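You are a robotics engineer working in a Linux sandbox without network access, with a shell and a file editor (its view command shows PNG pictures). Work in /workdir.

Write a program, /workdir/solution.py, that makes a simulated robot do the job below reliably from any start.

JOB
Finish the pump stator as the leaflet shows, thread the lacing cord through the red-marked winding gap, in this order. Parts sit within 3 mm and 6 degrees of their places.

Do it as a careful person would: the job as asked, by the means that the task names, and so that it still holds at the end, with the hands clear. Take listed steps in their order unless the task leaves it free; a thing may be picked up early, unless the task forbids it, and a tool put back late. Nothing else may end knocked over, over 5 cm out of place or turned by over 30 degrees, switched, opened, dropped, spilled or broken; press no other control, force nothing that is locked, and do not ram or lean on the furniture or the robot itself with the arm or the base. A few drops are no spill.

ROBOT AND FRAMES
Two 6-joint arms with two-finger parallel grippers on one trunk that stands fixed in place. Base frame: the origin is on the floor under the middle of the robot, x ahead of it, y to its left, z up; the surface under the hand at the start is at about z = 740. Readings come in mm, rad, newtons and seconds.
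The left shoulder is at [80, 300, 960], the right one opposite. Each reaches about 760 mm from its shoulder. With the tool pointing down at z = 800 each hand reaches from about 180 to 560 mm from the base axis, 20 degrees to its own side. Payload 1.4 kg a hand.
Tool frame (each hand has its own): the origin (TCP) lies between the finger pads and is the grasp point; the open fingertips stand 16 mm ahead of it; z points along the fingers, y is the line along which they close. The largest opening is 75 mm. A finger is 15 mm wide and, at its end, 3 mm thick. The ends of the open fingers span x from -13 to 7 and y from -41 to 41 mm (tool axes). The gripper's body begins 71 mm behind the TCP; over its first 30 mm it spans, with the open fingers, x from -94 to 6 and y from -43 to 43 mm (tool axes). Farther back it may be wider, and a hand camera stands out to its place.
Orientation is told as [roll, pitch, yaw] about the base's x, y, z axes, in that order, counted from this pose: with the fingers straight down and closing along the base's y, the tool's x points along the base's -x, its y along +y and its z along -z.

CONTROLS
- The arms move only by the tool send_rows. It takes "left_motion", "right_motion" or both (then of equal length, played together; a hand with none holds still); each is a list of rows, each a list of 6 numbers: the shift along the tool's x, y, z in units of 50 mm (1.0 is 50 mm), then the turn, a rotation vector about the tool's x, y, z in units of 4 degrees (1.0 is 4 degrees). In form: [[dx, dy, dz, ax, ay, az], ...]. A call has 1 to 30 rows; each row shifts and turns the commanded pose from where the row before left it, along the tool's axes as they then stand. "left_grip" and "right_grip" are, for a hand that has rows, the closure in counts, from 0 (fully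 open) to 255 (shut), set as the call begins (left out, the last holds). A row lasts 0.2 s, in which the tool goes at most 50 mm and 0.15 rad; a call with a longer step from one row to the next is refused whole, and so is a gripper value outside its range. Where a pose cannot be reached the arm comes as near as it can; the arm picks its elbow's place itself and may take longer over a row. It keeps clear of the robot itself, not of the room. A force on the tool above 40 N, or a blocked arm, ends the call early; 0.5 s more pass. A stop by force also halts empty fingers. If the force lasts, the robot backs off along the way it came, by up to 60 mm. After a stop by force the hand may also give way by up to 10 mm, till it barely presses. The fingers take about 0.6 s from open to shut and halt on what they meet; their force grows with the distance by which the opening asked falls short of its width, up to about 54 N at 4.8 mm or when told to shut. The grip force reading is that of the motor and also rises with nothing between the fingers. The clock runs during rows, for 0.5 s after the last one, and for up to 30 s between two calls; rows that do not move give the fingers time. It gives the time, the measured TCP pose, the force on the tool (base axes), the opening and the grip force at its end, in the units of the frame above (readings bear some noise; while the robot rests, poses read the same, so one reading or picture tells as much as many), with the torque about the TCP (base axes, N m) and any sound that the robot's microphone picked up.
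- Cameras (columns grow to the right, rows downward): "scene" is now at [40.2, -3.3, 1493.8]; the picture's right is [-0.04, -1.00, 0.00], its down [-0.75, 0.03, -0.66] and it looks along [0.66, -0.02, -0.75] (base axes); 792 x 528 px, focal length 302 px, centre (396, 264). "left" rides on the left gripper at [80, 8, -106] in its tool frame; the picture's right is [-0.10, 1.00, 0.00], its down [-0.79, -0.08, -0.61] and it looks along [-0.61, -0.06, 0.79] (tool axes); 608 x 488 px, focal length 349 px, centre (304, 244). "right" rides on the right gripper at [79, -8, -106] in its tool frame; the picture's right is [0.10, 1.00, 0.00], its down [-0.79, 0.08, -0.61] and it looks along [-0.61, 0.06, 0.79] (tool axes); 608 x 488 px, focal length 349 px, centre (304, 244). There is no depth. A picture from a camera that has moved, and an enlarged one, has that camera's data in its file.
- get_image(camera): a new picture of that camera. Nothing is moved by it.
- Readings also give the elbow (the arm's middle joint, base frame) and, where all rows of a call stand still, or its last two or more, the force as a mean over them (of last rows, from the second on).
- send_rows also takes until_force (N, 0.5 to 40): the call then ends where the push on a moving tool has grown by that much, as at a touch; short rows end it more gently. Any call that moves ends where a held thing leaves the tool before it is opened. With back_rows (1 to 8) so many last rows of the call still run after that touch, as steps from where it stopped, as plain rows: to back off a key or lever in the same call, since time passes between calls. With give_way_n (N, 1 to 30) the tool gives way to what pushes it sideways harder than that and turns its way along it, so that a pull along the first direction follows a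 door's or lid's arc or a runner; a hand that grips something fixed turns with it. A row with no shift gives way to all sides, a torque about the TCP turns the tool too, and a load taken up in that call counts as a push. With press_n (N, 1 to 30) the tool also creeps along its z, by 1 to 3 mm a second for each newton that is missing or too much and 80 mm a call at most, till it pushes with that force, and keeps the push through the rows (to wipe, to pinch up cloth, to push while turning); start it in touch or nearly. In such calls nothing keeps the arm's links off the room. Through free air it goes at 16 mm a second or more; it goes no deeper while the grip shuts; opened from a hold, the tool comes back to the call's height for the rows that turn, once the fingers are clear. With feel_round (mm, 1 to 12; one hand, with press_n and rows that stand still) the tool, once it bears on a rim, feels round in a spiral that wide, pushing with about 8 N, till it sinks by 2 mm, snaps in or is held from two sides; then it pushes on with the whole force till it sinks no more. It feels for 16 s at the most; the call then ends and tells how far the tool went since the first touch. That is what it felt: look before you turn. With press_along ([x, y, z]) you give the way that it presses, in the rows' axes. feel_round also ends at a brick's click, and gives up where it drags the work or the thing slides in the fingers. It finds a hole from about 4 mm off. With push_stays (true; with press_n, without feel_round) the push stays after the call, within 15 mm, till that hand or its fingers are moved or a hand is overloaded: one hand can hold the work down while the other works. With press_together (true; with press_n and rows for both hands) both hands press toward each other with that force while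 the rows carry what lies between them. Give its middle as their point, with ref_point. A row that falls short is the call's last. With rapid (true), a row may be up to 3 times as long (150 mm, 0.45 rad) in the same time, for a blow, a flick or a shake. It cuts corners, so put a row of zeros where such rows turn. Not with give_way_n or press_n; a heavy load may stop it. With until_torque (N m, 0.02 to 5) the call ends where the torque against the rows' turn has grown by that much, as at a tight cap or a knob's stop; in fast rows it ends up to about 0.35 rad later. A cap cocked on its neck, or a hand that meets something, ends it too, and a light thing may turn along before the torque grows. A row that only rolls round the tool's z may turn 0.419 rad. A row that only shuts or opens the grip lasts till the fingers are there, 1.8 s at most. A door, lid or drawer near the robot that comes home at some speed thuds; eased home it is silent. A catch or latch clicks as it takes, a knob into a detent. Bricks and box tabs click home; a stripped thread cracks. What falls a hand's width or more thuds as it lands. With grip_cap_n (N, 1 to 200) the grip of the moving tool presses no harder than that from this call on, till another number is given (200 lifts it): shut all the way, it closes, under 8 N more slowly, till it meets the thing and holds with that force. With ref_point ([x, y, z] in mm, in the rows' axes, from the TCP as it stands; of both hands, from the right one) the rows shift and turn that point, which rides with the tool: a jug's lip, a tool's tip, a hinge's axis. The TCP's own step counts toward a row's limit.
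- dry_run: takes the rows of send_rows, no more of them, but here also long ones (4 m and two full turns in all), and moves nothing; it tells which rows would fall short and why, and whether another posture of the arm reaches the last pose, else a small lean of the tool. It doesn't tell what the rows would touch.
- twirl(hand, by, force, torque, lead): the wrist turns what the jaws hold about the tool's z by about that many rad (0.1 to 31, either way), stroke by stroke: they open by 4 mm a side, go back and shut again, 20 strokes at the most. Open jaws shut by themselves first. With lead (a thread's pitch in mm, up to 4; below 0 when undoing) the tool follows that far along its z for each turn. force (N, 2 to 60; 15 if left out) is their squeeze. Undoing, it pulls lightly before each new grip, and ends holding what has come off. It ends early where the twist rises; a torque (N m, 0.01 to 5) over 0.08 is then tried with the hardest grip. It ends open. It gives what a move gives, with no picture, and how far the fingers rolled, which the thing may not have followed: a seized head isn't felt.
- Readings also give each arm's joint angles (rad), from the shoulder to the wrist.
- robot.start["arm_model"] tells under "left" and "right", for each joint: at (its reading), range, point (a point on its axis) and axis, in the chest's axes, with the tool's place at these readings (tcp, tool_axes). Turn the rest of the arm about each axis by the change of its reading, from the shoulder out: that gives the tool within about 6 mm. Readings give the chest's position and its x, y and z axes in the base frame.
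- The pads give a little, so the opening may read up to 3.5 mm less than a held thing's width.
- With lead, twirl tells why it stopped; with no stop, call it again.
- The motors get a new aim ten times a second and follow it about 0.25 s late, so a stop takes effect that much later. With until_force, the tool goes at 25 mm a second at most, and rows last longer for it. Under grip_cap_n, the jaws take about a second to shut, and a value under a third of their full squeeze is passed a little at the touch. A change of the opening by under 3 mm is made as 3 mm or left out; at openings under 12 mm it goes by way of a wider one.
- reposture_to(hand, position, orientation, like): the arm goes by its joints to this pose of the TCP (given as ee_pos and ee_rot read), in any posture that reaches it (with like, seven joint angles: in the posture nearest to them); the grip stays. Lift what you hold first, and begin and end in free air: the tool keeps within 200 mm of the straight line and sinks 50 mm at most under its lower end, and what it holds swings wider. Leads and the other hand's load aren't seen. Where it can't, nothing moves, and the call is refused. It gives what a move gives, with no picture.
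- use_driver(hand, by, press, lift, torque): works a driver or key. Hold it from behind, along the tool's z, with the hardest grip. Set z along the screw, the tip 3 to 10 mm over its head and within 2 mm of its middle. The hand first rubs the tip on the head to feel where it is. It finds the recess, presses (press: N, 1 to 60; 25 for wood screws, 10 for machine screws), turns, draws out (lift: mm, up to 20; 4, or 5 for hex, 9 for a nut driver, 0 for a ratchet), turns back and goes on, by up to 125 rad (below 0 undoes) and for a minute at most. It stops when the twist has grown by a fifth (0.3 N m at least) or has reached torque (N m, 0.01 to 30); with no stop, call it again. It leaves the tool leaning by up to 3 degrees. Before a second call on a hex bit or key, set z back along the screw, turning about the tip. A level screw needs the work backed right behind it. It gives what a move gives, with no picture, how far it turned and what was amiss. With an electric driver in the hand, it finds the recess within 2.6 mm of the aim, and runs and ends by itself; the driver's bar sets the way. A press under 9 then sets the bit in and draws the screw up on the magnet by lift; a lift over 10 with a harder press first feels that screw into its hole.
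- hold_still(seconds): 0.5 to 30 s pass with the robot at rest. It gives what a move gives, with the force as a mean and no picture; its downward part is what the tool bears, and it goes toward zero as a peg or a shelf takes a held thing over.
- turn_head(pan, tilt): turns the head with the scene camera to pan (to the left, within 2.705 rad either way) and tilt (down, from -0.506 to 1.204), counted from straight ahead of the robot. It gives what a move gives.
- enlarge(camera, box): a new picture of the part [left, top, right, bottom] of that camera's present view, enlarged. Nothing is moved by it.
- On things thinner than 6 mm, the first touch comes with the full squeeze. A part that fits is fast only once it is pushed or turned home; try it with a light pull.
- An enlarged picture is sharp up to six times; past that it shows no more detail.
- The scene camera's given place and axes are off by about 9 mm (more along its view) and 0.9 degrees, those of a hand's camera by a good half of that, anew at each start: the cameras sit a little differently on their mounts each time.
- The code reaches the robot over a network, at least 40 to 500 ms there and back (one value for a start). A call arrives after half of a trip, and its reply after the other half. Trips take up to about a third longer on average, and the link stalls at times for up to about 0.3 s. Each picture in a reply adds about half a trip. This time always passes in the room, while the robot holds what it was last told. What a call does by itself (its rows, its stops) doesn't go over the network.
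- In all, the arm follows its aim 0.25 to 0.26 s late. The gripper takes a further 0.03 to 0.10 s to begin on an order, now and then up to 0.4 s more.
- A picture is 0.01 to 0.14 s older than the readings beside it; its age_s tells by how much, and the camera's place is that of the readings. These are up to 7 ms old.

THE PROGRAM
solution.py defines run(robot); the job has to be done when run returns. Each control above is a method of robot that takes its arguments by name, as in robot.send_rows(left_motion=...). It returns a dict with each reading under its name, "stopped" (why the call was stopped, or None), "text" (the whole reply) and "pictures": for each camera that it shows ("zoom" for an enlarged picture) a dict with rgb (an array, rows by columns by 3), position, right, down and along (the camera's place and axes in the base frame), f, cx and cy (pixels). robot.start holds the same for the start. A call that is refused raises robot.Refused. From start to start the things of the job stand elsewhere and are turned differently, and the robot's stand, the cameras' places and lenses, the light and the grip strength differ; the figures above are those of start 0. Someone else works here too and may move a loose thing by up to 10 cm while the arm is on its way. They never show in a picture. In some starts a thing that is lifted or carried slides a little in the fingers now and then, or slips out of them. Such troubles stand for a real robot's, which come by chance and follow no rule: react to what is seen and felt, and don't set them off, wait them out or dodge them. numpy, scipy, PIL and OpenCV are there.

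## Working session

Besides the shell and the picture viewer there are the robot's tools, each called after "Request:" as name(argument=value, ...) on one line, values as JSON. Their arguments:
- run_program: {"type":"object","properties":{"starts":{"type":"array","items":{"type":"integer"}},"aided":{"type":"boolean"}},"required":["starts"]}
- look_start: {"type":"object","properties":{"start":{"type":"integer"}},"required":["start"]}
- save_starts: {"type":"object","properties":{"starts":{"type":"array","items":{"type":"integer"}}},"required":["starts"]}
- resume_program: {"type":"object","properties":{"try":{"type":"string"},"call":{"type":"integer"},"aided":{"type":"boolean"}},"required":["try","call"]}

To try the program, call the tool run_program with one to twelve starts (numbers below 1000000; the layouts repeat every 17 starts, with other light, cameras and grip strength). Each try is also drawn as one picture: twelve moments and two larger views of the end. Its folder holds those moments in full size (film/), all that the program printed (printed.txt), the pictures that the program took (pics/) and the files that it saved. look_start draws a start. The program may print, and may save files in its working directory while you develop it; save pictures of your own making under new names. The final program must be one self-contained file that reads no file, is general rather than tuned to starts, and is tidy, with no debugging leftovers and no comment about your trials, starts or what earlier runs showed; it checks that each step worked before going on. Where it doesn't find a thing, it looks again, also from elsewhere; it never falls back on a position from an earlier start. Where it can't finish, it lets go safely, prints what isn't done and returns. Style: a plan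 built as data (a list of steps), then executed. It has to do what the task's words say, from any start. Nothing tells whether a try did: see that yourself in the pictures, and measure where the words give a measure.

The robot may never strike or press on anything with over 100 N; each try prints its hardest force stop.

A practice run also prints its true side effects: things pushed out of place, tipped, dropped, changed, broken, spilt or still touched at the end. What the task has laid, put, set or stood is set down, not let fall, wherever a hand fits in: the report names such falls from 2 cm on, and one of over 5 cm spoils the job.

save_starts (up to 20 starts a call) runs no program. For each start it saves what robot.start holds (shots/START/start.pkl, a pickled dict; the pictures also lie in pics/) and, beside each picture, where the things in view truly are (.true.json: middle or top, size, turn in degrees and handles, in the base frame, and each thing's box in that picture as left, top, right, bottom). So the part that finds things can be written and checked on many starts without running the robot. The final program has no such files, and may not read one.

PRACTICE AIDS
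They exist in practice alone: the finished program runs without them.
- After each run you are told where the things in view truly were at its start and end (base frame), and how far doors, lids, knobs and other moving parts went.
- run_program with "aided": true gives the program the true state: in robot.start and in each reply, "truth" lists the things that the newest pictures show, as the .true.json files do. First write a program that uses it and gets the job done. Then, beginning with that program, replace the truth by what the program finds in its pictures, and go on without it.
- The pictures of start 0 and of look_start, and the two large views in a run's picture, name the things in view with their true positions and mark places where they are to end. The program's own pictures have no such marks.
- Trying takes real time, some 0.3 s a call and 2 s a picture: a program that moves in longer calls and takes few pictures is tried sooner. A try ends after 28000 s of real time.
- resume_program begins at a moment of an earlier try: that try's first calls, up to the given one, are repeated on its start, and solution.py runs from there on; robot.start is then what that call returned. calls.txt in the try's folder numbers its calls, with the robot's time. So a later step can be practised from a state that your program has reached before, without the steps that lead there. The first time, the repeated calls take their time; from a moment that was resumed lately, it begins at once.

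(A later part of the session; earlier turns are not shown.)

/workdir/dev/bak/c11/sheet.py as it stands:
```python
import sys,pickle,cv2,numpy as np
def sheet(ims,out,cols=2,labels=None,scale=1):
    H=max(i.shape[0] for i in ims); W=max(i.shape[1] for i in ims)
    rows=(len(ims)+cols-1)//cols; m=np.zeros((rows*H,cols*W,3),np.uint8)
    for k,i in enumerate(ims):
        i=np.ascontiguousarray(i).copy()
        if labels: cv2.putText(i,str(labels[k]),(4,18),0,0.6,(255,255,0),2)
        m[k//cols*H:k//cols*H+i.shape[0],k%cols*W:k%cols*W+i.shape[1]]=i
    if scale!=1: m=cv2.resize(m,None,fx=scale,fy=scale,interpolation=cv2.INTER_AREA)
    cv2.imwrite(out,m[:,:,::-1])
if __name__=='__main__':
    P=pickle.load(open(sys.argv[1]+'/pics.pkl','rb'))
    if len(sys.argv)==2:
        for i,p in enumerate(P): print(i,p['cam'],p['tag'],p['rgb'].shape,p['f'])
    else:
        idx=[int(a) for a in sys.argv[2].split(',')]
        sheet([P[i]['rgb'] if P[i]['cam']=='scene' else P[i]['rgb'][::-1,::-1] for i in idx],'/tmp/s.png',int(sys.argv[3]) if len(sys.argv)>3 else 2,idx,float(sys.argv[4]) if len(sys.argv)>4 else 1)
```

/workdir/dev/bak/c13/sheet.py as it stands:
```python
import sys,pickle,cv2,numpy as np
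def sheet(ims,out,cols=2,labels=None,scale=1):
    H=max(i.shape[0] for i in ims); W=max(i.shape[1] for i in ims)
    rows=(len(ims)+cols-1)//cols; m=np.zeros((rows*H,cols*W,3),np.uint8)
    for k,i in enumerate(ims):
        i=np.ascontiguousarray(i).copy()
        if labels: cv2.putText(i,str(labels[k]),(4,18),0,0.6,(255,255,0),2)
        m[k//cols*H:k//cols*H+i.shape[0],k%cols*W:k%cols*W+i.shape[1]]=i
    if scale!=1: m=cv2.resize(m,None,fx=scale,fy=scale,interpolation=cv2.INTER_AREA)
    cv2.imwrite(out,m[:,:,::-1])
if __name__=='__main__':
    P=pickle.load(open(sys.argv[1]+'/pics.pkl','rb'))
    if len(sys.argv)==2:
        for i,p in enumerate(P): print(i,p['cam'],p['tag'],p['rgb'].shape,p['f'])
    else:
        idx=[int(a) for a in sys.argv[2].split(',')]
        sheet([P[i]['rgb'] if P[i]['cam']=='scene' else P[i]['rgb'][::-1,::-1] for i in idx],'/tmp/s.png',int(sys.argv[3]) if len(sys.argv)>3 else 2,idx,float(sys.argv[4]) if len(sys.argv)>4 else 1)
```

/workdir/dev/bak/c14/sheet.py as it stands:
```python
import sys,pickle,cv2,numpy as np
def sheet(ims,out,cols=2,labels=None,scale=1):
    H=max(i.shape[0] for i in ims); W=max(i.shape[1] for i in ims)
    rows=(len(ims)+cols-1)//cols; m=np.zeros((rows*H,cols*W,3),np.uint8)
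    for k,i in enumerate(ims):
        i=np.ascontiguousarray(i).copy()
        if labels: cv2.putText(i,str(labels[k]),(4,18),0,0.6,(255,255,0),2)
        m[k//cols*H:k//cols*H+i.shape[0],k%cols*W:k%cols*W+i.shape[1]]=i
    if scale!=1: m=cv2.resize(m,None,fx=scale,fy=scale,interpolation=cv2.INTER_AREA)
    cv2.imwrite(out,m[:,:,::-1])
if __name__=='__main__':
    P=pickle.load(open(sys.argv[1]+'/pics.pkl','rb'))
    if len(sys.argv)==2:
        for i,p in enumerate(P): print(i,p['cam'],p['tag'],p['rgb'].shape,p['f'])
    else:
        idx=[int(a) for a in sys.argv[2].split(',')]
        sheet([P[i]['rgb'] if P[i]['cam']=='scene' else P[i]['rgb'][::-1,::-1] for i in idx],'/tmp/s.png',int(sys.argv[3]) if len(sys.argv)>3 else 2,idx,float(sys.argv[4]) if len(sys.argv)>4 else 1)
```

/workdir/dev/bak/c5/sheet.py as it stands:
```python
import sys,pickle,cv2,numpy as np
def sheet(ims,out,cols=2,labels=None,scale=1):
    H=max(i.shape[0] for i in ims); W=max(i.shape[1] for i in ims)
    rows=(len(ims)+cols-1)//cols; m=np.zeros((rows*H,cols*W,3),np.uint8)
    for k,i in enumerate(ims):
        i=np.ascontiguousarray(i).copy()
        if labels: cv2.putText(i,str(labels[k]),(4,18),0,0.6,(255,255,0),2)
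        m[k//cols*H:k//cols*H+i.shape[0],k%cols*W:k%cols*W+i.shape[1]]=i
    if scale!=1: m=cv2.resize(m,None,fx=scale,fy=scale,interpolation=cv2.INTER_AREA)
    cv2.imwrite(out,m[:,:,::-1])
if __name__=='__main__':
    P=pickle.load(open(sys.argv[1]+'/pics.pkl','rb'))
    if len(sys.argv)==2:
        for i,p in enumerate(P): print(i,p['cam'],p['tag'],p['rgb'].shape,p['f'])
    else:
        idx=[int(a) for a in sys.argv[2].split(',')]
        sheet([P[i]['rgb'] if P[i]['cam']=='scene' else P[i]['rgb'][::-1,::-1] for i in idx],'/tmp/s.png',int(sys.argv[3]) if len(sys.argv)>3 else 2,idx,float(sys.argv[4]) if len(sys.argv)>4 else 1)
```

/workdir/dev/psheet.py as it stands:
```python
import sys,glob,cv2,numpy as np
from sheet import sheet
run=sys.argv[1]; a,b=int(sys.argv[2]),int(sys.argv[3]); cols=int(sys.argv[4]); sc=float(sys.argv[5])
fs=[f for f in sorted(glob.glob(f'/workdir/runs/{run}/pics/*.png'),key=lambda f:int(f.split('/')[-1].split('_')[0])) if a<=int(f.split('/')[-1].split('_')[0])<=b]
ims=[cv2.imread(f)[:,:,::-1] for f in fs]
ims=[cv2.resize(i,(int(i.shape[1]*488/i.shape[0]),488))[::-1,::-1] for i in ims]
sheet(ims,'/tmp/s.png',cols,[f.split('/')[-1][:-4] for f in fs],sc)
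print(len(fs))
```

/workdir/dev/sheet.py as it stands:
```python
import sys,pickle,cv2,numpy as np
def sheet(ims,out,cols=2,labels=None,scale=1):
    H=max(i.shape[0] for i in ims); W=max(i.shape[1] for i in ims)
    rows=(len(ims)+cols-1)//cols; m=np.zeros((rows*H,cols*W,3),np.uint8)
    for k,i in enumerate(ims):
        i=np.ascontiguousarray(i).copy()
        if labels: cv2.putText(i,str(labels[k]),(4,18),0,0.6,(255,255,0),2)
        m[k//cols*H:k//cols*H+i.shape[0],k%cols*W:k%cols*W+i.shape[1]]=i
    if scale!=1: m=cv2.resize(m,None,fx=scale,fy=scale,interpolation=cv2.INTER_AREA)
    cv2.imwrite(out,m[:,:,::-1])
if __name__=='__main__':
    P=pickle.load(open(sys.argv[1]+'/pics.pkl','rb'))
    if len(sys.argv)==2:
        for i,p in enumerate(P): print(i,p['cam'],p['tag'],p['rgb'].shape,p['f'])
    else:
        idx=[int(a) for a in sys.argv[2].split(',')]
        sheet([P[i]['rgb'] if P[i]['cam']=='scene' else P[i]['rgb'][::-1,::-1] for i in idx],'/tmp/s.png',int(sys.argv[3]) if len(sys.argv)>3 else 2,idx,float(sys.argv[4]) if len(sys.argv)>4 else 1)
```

View /tmp/s.png

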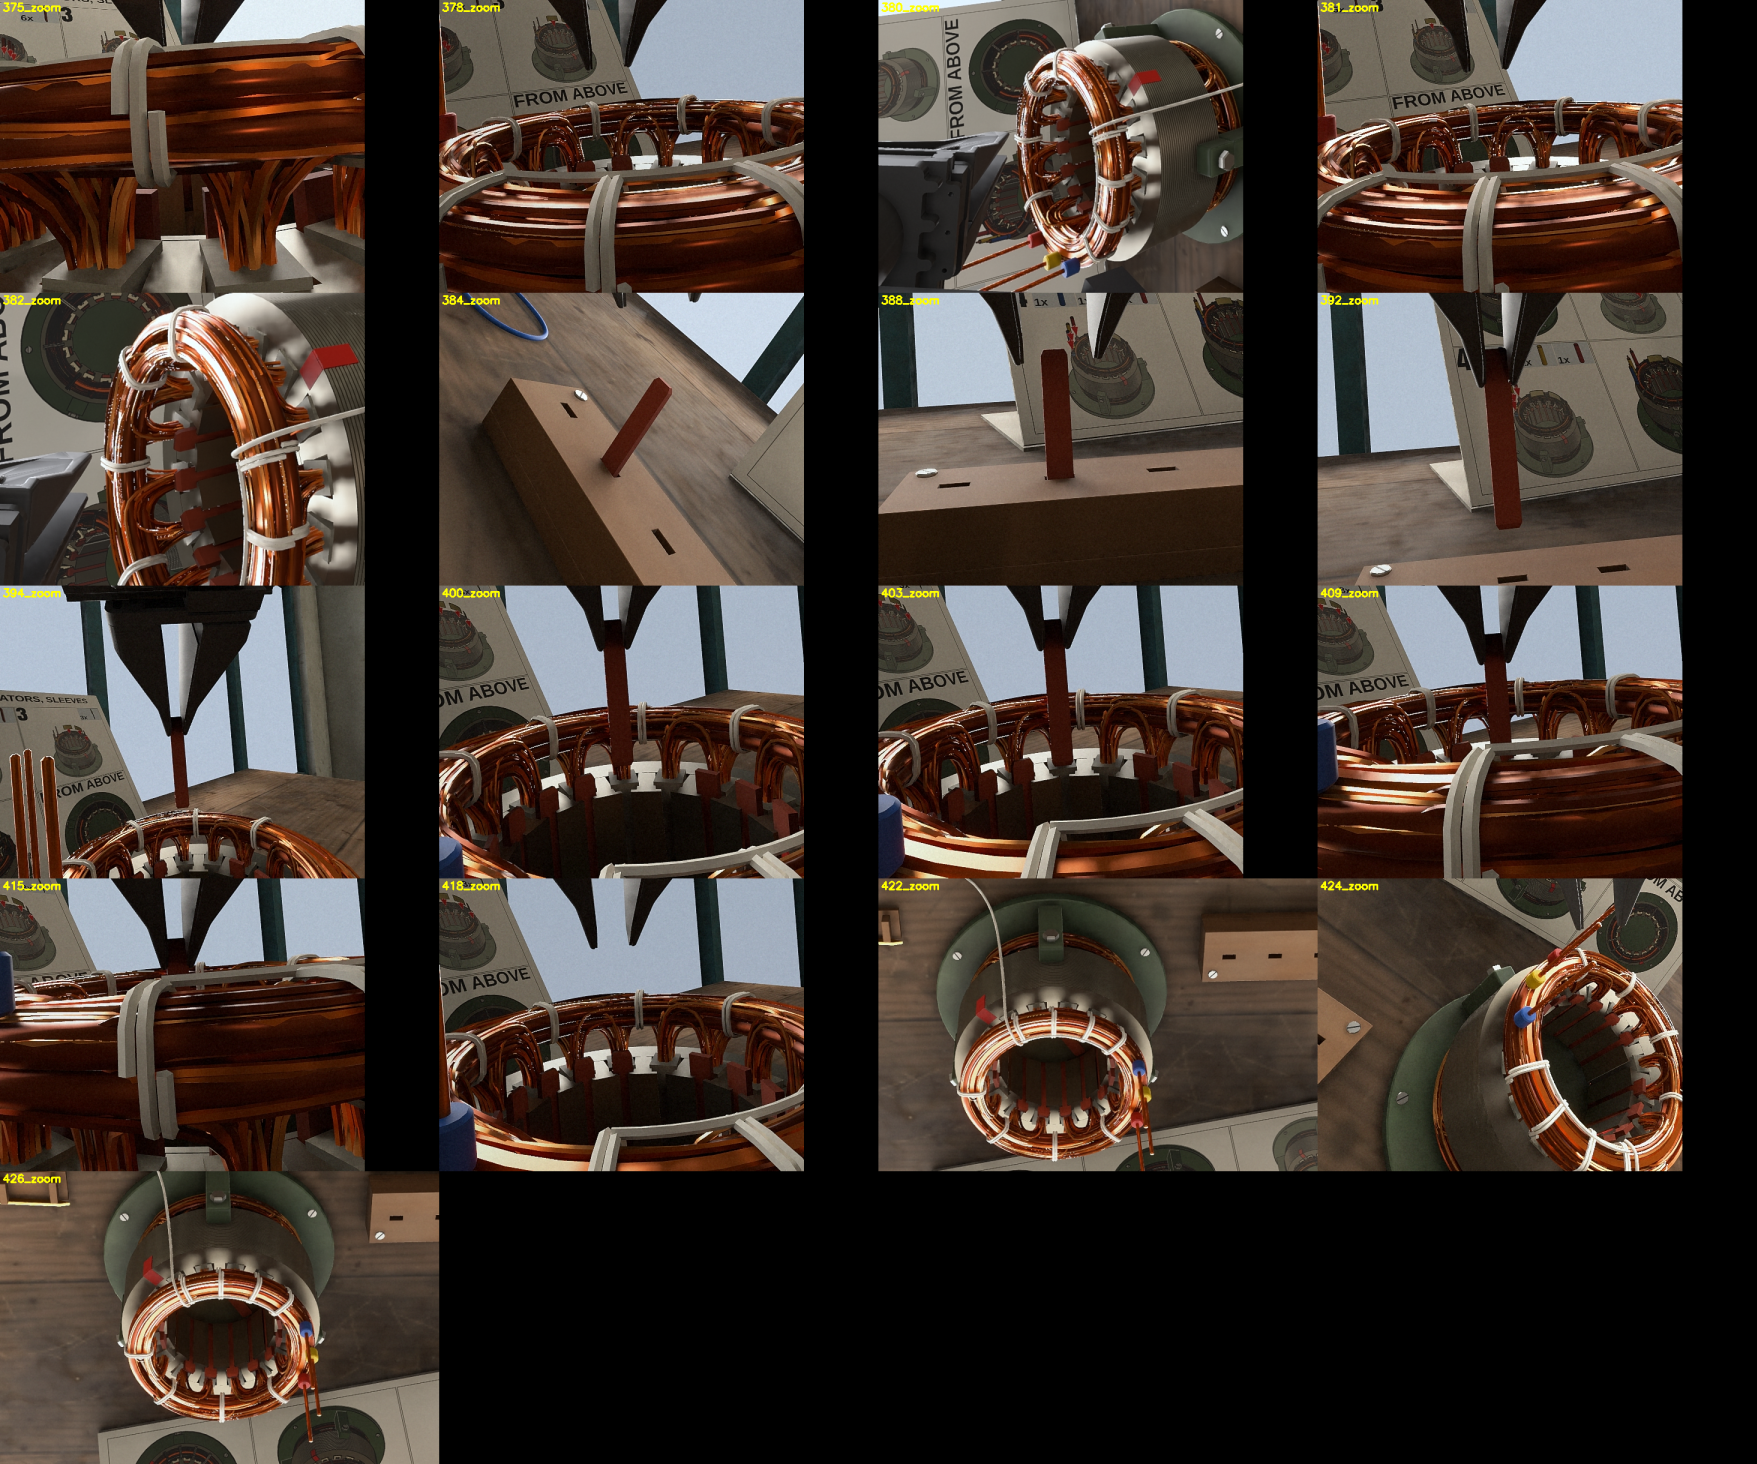

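```bash
cd /workdir/dev; cat > /tmp/z.py <<'E'
import cv2,numpy as np
from sheet import sheet
R='/workdir/runs/043_start173/pics/'
ims=[]
for n,box in ((400,(200,220,400,380)),(403,(200,220,400,380)),(409,(200,160,400,320)),(418,(200,220,400,380)),(422,(200,240,400,400)),(426,(200,180,400,340))):
    i=cv2.imread(R+f'{n}_zoom.png')[::-1,::-1,::-1]; print(i.shape)
    s=i.shape[0]/488
    l,t,r,b=[int(v*s) for v in box]
    c=(255*(i[t:b,l:r]/255.)**0.6).astype(np.uint8)
    ims.append(cv2.resize(c,(600,480),interpolation=cv2.INTER_CUBIC))
sheet(ims,'/tmp/s.png',3,[400,403,409,418,422,426])
E
./py /tmp/z.py; cat hands.py
```

```text
(488, 608, 3)
(488, 608, 3)
(488, 608, 3)
(488, 608, 3)
(528, 792, 3)
(528, 792, 3)
from grips import *

# ---------------------------------------------------------------- taking hold of parts


class Hands(Planner):
    DRIFT = np.diag(spread(0.8, 0.4) ** 2)
    SNUG = np.r_[1.2, 0.4, 1.2, np.radians([1, 2, 1])]
    SLID = np.r_[5, 0.4, 5, np.radians([1.5, 10, 1.5])]

    def settle(self, arm, goal, tolerance, tries=5):
        """Bring the tool to the goal by its readings, but no deeper than what it bears on."""
        moving = arm.glide(goal)
        for _ in range(tries):
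            miss = twist_to(arm.tool, goal)[:3]
            log("  settle", miss, arm.force)
            miss[2] *= miss[2] > 0 or arm.force[2] < 3.5
            if not moving or np.linalg.norm(miss * (1, 1, 0.7)) < tolerance:
                break
            moving = arm.glide(shift(0.8 * miss) @ arm.aim)

    def lead(self, arm, carried, goal, way, step, force=3.5, steer=0.6):
        """Advance a pose that rides on the tool along this way to the goal; False if it bears on something first."""
        lag = max(arm.lag @ way, 0)
        for _ in range(30):
            here = arm.tool @ carried
            miss = twist_to(here, goal)
            ahead = miss[:3] @ way
            log("  lead", ahead, miss[:3] - ahead * way, "lag", arm.lag, arm.force)
            if ahead < 1.2:
                return True
            if -arm.force @ way > force or arm.lag @ way > lag + 12:
                break
            advance = min(ahead, max(ahead / 2, 2.5), step) * way + steer * (miss[:3] - ahead * way)
            turning = steer * miss[3:] * (np.linalg.norm(miss[3:]) > np.radians(1))
            if not arm.glide(nudged(here, np.r_[advance, turning]) @ inv(here) @ arm.aim, pause=2):
                break
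        return False

    def exposed(self, part):
        """Points along a part that are not sunk in a rack, the stator or a hand."""
        points = apply(part.T, part.spine(0, part.LENGTH))
        covered = self.solid_for(None, HERE, part)(points)
        return points if covered.all() else points[~covered]

    def look_at(self, arm, part, doubt, tries, wider=None):
        """Find a part in a hand's own picture, as that arm's readings place it; a poor fit is tried again with the wider doubt."""
        stray = np.sqrt(np.diag(doubt)[:3].max())
        view = self.screen(self.photo(arm, part.centre, part.LENGTH + 25 + 5 * stray), part)
        fit = locate(part, [view], part.T, doubt, tries)
        if fit.share < 0.7 and wider is not None:
            other = locate(part, [view], part.T, wider, 8)
            log("  wide", fit.share, "->", other.share, other.count, twist_to(part.T, other.T))
            fit = other if other.share > max(fit.share + 0.15, 0.75) else fit
        log("look", arm.name, part.NAME, fit.share, fit.count, twist_to(part.T, fit.T),
            np.sqrt(np.diag(fit.covariance))[:3] if fit.count else None, view=view, items=[(part, fit.T)])
        return fit if fit.count >= 15 else Fit(part.T)

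    def lookout(self, arm, part, tool, again):
        """A posture near this hold from which the part is seen from another side."""
        near = arm.joints_for(tool @ shift(-Z * self.BACK_OFF)) + self.chance.normal(0, 0.4 * again, 6)
        unwanted = np.array([unit(part.centre - (tool @ arm.mount)[:3, 3]), part.T[:3, 2]])
        others = [arm.partner.joints] if arm.partner.held else []
        alike = 0.8 if part.racked or others else 0.4

        def cost(sights, postures):
            return np.abs(postures - near) @ (2, 2, 1, 1, 1, 0.5) + 10 * np.maximum(np.abs(sights @ unwanted.T) - alike, 0).sum(1)

        try:
            return self.vantage(arm, self.exposed(part), part, cost, (0 if others else 15, 70), (170, 240), others)
        except Unreachable:
            return arm.joints_for(tool @ shift(-Z * self.BACK_OFF))

    def make_out(self, arm, part, hold, doubt, opening, demands=(0.72, 0.62, 0.52, 0.45)):
        """Look at a part from one place after another till the best fit meets the demand; gives it with its sight line, or None."""
        sightings = []
        for again, demand in enumerate(demands):
            self.travel(arm, self.lookout(arm, part, part.T @ hold.T, again > 0), opening)
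            fit = self.look_at(arm, part, np.diag(doubt ** 2) * (3 if again else 1), 24 if again else 8)
            sightings.append((fit, np.r_[unit(part.centre - arm.camera[:3, 3]), 0, 0, 0]))
            best = max(sightings, key=lambda sighting: sighting[0].share)
            if best[0].share > demand:
                return best
        return None

    def close_in(self, arm, part, hold, doubt):
        """Steer a hand to just short of its hold on a part, by its own pictures."""
        sighting = self.make_out(arm, part, hold, doubt, hold.opening)
        if not sighting:
            raise Trouble(f"the {part.NAME} is not to be seen in the other hand") if arm.partner.held else Lost(part)
        fit, sight = sighting
        if part.racked and not arm.partner.held:
            family = next(family for family in self.racks if isinstance(part, family))
            self.move_rack(family, apply(fit.T, part.middle) - part.centre, part)
        part.T, doubt = fit.T, fit.covariance + 3 * self.DRIFT
        self.travel(arm, arm.joints_for(part.T @ hold.T @ shift(-Z * self.BACK_OFF)))
        self.settle(arm, part.T @ hold.T @ shift(-Z * 14), 2.5)
        fit = self.look_at(arm, part, doubt, 3, doubt + np.outer(sight, sight) * 6 ** 2)
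        if fit.share > 0.4:
            part.T = fit.T

    def grasp(self, arm, part, hold, doubt):
        self.close_in(arm, part, hold, doubt)
        self.settle(arm, part.T @ hold.T, 1.2)
        astray = twist_to(HERE, inv(part.T @ hold.T) @ arm.tool)
        shut = any(arm.rest(5 if hold.force > 8 else 14, opening=0, grip_cap_n=hold.force) for _ in range(2))
        log("closed", arm.opening, astray, arm.force)
        if not shut or not -3.5 < arm.opening - hold.width < 2 or arm.opening < min(hold.width - 2, 0.7):
            part.lost, part.misses = not (part.racked or arm.partner.held), part.misses + 1
            self.back_off(arm, hold.opening)
            raise Trouble(f"the fingers missed the {part.NAME}")
        arm.keep(part, Hold(hold.T @ nudged(HERE, astray * (1, 0, 1, 0, 1, 0)), hold.width))

    def back_off(self, arm, opening):
        arm.held = None
        arm.rest(4, opening=opening)
        arm.glide(arm.aim @ shift(-Z * (self.BACK_OFF + 10)))

    def move_rack(self, family, way, without):
        """Where one part of a rack proves to stand elsewhere, so does the rest of that rack."""
        way = way * (1, 1, 0)
        self.racks[family] = [(middle + way, half) for middle, half in self.racks[family]]
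        for part in self.standing([without]):
            if isinstance(part, family) and part.racked and not part.seated:
                part.T = shift(way) @ part.T

    def slack(self, arm, doubt):
        """The covariance of the held part's pose for this doubt in the tool's frame."""
        lever = leverage(arm.tool, (arm.tool @ arm.in_hand)[:3, 3])
        return lever @ np.diag(doubt ** 2) @ lever.T

    def fit_held(self, arm, view, may_have_slid=True):
        """Find the held part in its own hand's picture; a fit that is too poor has no covariance."""
        part, prior = arm.held, arm.tool @ arm.expected
        self.screen(view, part)
        fit = refine(part, [view], arm.tool @ arm.in_hand, self.slack(arm, self.SNUG), (8, 5, 3, 2), prior)
        if fit.share < 0.7 and may_have_slid:
            other = locate(part, [view], prior, self.slack(arm, self.SLID), 8, 2)
            log("  wide", other.share, other.count, twist_to(HERE, inv(prior) @ other.T))
            if other.share > max(fit.share + 0.25, 0.65) and other.count > 40:
                log("SLID")
                fit = other
                arm.keep(part, Hold(inv(fit.T) @ arm.tool, arm.hold.width))
        log("held", part.NAME, fit.share, fit.count, twist_to(HERE, inv(prior) @ fit.T), view=view, items=[(part, fit.T)])
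        if fit.share < 0.3:
            return Fit(part.T)
        arm.in_hand, part.T = inv(arm.tool) @ fit.T, fit.T
        return fit

    def inspect(self, arm):
        """See how the held part sits in the fingers."""
        arm.held.T = arm.tool @ arm.in_hand
        return self.fit_held(arm, self.photo(arm, arm.held.centre, arm.held.LENGTH + 40))

    def pick(self, chain):
        """Take a part up; where it doesn't show in the fingers, its place has to be empty."""
        (arm, hold), part = chain.links[0], chain.part
        doubt = np.r_[7, 7, 3.2, np.radians([2, 2, 2])] if part.racked else spread(3.5, 2)
        part.T = part.home = chain.start
        self.grasp(arm, part, hold, doubt)
        part.home, part.seated = part.T, False
        arm.glide(shift(Z * 40) @ arm.aim, 6)
        if self.inspect(arm).share < (0.6 if hold.width < 2 else 0.3):
            part.T = part.home
            if self.make_out(arm, part, hold, doubt, None, (0.72,)):
                arm.held = None
                raise Trouble(f"the fingers missed the {part.NAME}")
            part.T = arm.tool @ arm.in_hand

    def hand_over(self, chain):
        (giver, given), (taker, taken) = chain.links[:2]
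        part = giver.held
        self.travel(giver, giver.joints_for(self.meeting(giver, given, taken)))
        self.inspect(giver)
        if giver.hold is given:
            checkpoint(self, "meeting")
            self.grasp(taker, part, taken, spread(4, 2))
            self.back_off(giver, given.opening)
            self.inspect(taker)

    def sight_rests(self, view, trusted):
        """Make a hand camera's picture agree with the bodkin's rests, if it shows them; a trusted one tells where they are."""
        boxes = self.racks[Separator][-3:]
        origin, stray = shift(boxes[1][0]), 7 if trusted else 4
        rests = Rests([(middle - origin[:3, 3], half) for middle, half in boxes])
        view.screens = [lambda points: np.any([(np.abs(points - middle) < half - 0.3).all(1) for middle, half in self.boxes], 0)]
        fit = locate(rests, [view], origin, np.r_[stray, stray, 3, np.radians([0.5, 0.5, 1])], 12, 5)
        log("rests", fit.share, fit.count, twist_to(origin, fit.T), view=view, items=[(rests, fit.T)])
        if fit.share > 0.55 and fit.count > 60:
            way = twist_to(origin, fit.T)[:3] * (trusted, trusted, 0)
            self.move_rack(Separator, way, None)
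            view.T = shift(way) @ origin @ inv(fit.T) @ view.T

    def hovering(self, part, T):
        """The gap between a part at this pose and what it would rest on."""
        return self.gap(np.insert(apply(T, part.spots), 3, 0, 1), [part])

    def set_down(self, arm, tools):
        """Lower the held part onto the bench under the roomiest of these tool poses, and let go."""
        part = arm.held
        tools = [shift(Z * (BENCH + 15 - min(apply(T @ arm.in_hand, part.spots)[:, 2].min(), T[2, 3] - 16))) @ T for T in tools]
        tool = max(tools, key=lambda T: min(arm.spare(T), self.clearance(arm, arm.joints_for(T))))
        self.travel(arm, arm.joints_for(tool))
        self.lead(arm, HERE, shift(-Z * 25) @ tool, -Z, 4)
        part.T, part.lost = arm.tool @ arm.in_hand, True
        self.back_off(arm, arm.hold.opening)

    def put_away(self, arm):
        """Lay the held part on a free spot of the bench; one that bears on something is let go where it is."""
        if self.hovering(arm.held, arm.tool @ arm.in_hand) > 1:
            spots = itertools.product((-140, -180, -220), (0, 60, -60, 120, -120), (0, 40, -40))
            self.set_down(arm, [shift(x, y, 0) @ tool_axes(heading, 35) for x, y, heading in spots])
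        else:
            self.back_off(arm, arm.hold.opening)

    def refit_lying(self, part, view, T, camera, doubt):
        """Fit a lying part, which another camera saw at T, trying all resting poses that look the same from there."""
        centre, axis = apply(T, part.middle), T[:3, 2]
        sight = unit(centre - camera[:3, 3])
        hinge = unit(np.cross(sight, axis))
        poses = [shift(centre + sight * depth) @ headed(turn(hinge, angle)[:3, :3] @ axis) @ inv(headed(axis)) @ shift(-centre) @ T
                 for depth in np.arange(-15, 16, 3.0) for angle in range(-32, 33, 4)]
        covariance = np.diag(doubt ** 2)
        covariance[:3, :3] += np.outer(sight, sight) * 6 ** 2
        covariance[3:, 3:] += np.outer(hinge, hinge) * np.radians(10) ** 2
        lever = leverage(shift(centre), T[:3, 3])
        resting = [each for each in poses if abs(self.hovering(part, each)) < 1.9]
        return best_fit(part, [view], resting, 2.5 * doubt[0], T, lever @ covariance @ lever.T)

    def weigh(self, part, view, guesses, camera, doubt, demand):
        """The best of these rated poses, which that camera gave, after a fit to another picture that meets the demand."""
        fits = [(merit, self.refit_lying(part, view, T, camera, doubt)) for merit, T in guesses]
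        rated = [(merit + fit.merit + part.favour(view, fit.T), fit.T) for merit, fit in fits if fit.share > demand and fit.count > 20]
        rated = sorted(rated, key=lambda guess: -guess[0])[:4]
        log("study", [(round(m, 2), round(f.merit, 2), round(f.share, 2), apply(f.T, part.middle).round(1), f.T[2, :3].round(2)) for m, f in fits],
            view=view, items=[(part, rated[0][1])] if rated else [])
        if not rated:
            raise Lost(part)
        return rated

    def study(self, part, camera, strayed):
        """Find out from two sides how a lying part lies; that camera has told roughly where. One that has strayed must show clearly."""
        arm = self.nearest(part.centre)
        guesses, doubt = [(0, part.T @ S) for S in part.LOOKALIKES], spread(3, 3)
        for elevations, trusted in (((65, 85), True), ((25, 40), False)):
            def cost(sights, postures):
                return np.abs(postures - arm.joints).max(1) + 5 * np.abs(sights @ part.T[:3, 2])

            self.travel(arm, self.vantage(arm, self.exposed(part), part, cost, elevations, (170, 240)))
            view = self.photo(arm, part.centre, part.LENGTH + 70)
            self.sight_rests(view, trusted)
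            guesses = self.weigh(part, self.screen(view, part), guesses, camera, doubt, 0.58 if strayed and trusted else 0.35)
            part.T, camera, doubt = guesses[0][1], view.T, spread(1.2, 1.2)
        for _ in range(3):
            part.T = shift(-Z * np.clip(self.hovering(part, part.T), -1.2, 1.2)) @ part.T
        return part.T

    def find(self, part):
        """Search the bench for a lying part; one that lies nowhere may still stand in its rack."""
        part.lost = True
        for T, camera in itertools.islice(self.sightings(part), 8):
            with contextlib.suppress(Lost, Unreachable):
                part.T = self.study(type(part)(T), camera, np.hypot(*(apply(T, part.middle) - part.centre)[:2]) > 60)
                part.lost = part.racked = part.seated = False
                log_truth(part.NAME)
                return
        if not part.racked:
            raise Lost(part)
        part.T, part.lost = part.home, False

    def way_out(self, part):
        """The level way into the open for a lying part, or None if nothing stands close beside it."""
        def gap(way, distance, rise):
            return self.hovering(part, shift(way * distance + Z * rise) @ part.T)

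        ways = unit(np.cross(Z, part.T[:3, 2])) * [[1], [-1]]
        if min(gap(way, distance, 2) for way in ways for distance in range(2, 23, 2)) > 0:
            return None
        return max(ways, key=lambda way: sum(gap(way, distance, 2 + distance / 4) for distance in range(2, 29, 2)))

    def carry_out(self, chain, way):
        """Lift a part that is hemmed in and put it down in the open."""
        arm, hold = chain.links[0]
        self.pick(chain)
        self.set_down(arm, [shift(way * distance) @ chain.start @ hold.T for distance in (25, 30, 35)])

    def cord_pinches(self, arm, part):
        """Look down on the cord that leaves a lying part; gives tool poses astride it, those nearest to the part first."""
        points = apply(part.T, part.spine(0, part.LENGTH + 15))
        self.travel(arm, self.vantage(arm, points, part, self.nearness(arm), (70, 85), (170, 240)))
        view = self.photo(arm, points.mean(0), part.LENGTH + 85)
        self.sight_rests(view, True)
        seen = locate(part, [self.screen(view, part)], part.T, spread(3, 1.5), 12).T
        log("cord", view=view, items=[(part, seen)])
        frames = part.cord(view, seen)
        rises = [next(rise for rise in itertools.count() if self.gap(np.r_[T[:3, 3] + Z * rise, 1.2][None], [part]) > 0) for T in frames]
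        return [shift(Z * min(rises[k - 2:k + 3])) @ frames[k] @ tool_axes(heading, tilt) @ shift(1 - Gripper.FRONT, 0, -Gripper.TIP)
                for k in range(6, len(frames)) for heading in (0, 180, 30, 210, -30, 150) for tilt in (20, 8, 35)]

    def towing(self, part, way, opening):
        """An arm, a roomy pose of its tool astride the part's cord, and the haul that takes the part along this way."""
        nearest = self.nearest(part.centre)
        for arm in (nearest, nearest.partner):
            for margin, tool in itertools.product((8, 4, 0), self.cord_pinches(arm, part)):
                pinched = (apply(tool, Z * Gripper.TIP) - part.tail) * (1, 1, 0)
                haul = way * (np.linalg.norm(pinched) - pinched @ way + 22)
                stroke = np.array([shift(Z * 30) @ tool, tool, shift(haul + Z * 9) @ tool])
                if arm.spare(stroke).min() > 12 and all(self.room_at(arm, T, opening + margin, part) > 0.5 for T in stroke):
                    log("tow", margin, haul, arm.name, tool[:3, 2], apply(tool, (6, 0, 16)))
                    return arm, tool, haul
        raise Trouble(f"no finger reaches the {part.NAME}")

    def tow(self, part, way, opening=12):
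        """Pinch the cord of a part that no grip fits round, and draw it along this way."""
        part.misses = 0
        arm, tool, haul = self.towing(part, way, opening)
        self.travel(arm, arm.joints_for(shift(Z * 30) @ tool), opening)
        self.settle(arm, shift(Z * 6) @ tool, 2)
        self.lead(arm, HERE, shift(-Z * 8) @ tool, -Z, 2.5)
        log("astride", view=self.photo(arm, part.tail, 100))
        arm.rest(5, opening=0, grip_cap_n=20)
        log("pinched", arm.opening, view=self.photo(arm, part.tail, 100))
        part.T, part.lost = shift(way * 15) @ part.T, True
        arm.glide(shift(Z * 9) @ arm.tool, 4)
        arm.glide(shift(haul) @ arm.aim, 4)
        log("towed", arm.opening, view=self.photo(arm, part.tail, 140))
        self.back_off(arm, opening)
```

View /tmp/s.png

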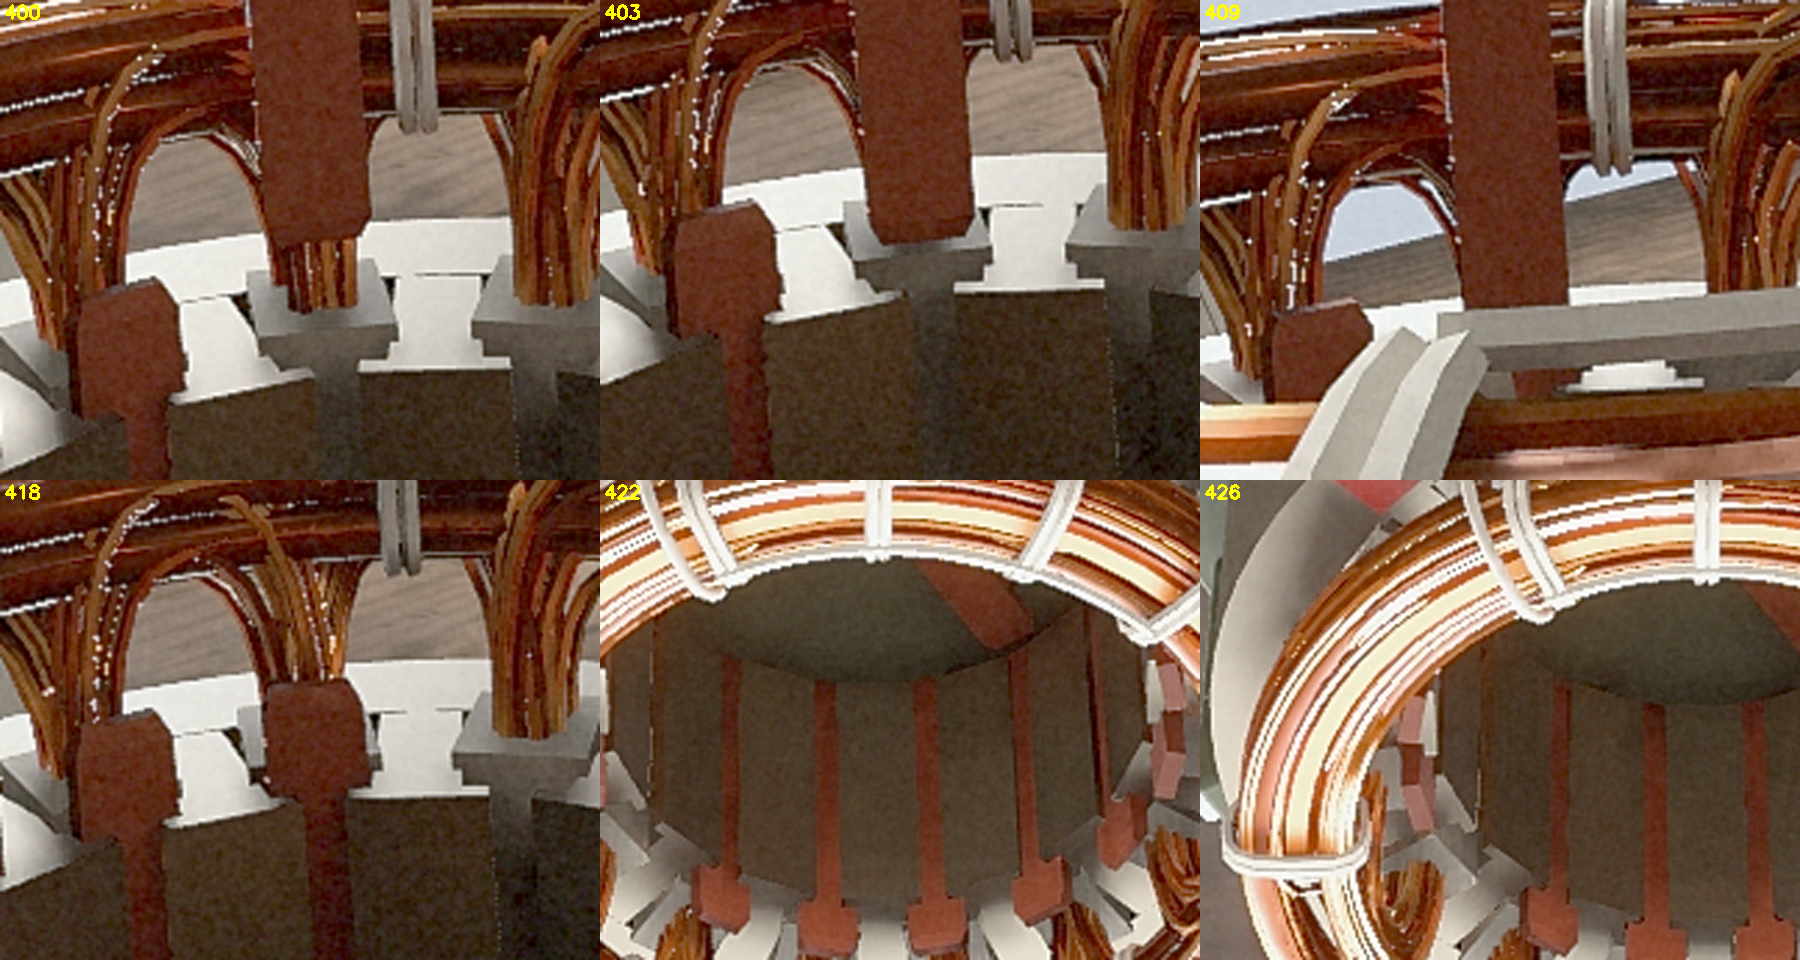

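```bash
cd /workdir/dev; ./py psheet.py 043_start173 60 230 8 0.33; cp /tmp/s.png /tmp/s1.png;  ./py psheet.py 043_start173 231 375 8 0.33; cp /tmp/s.png /tmp/s2.png
```

```text
53
35
```

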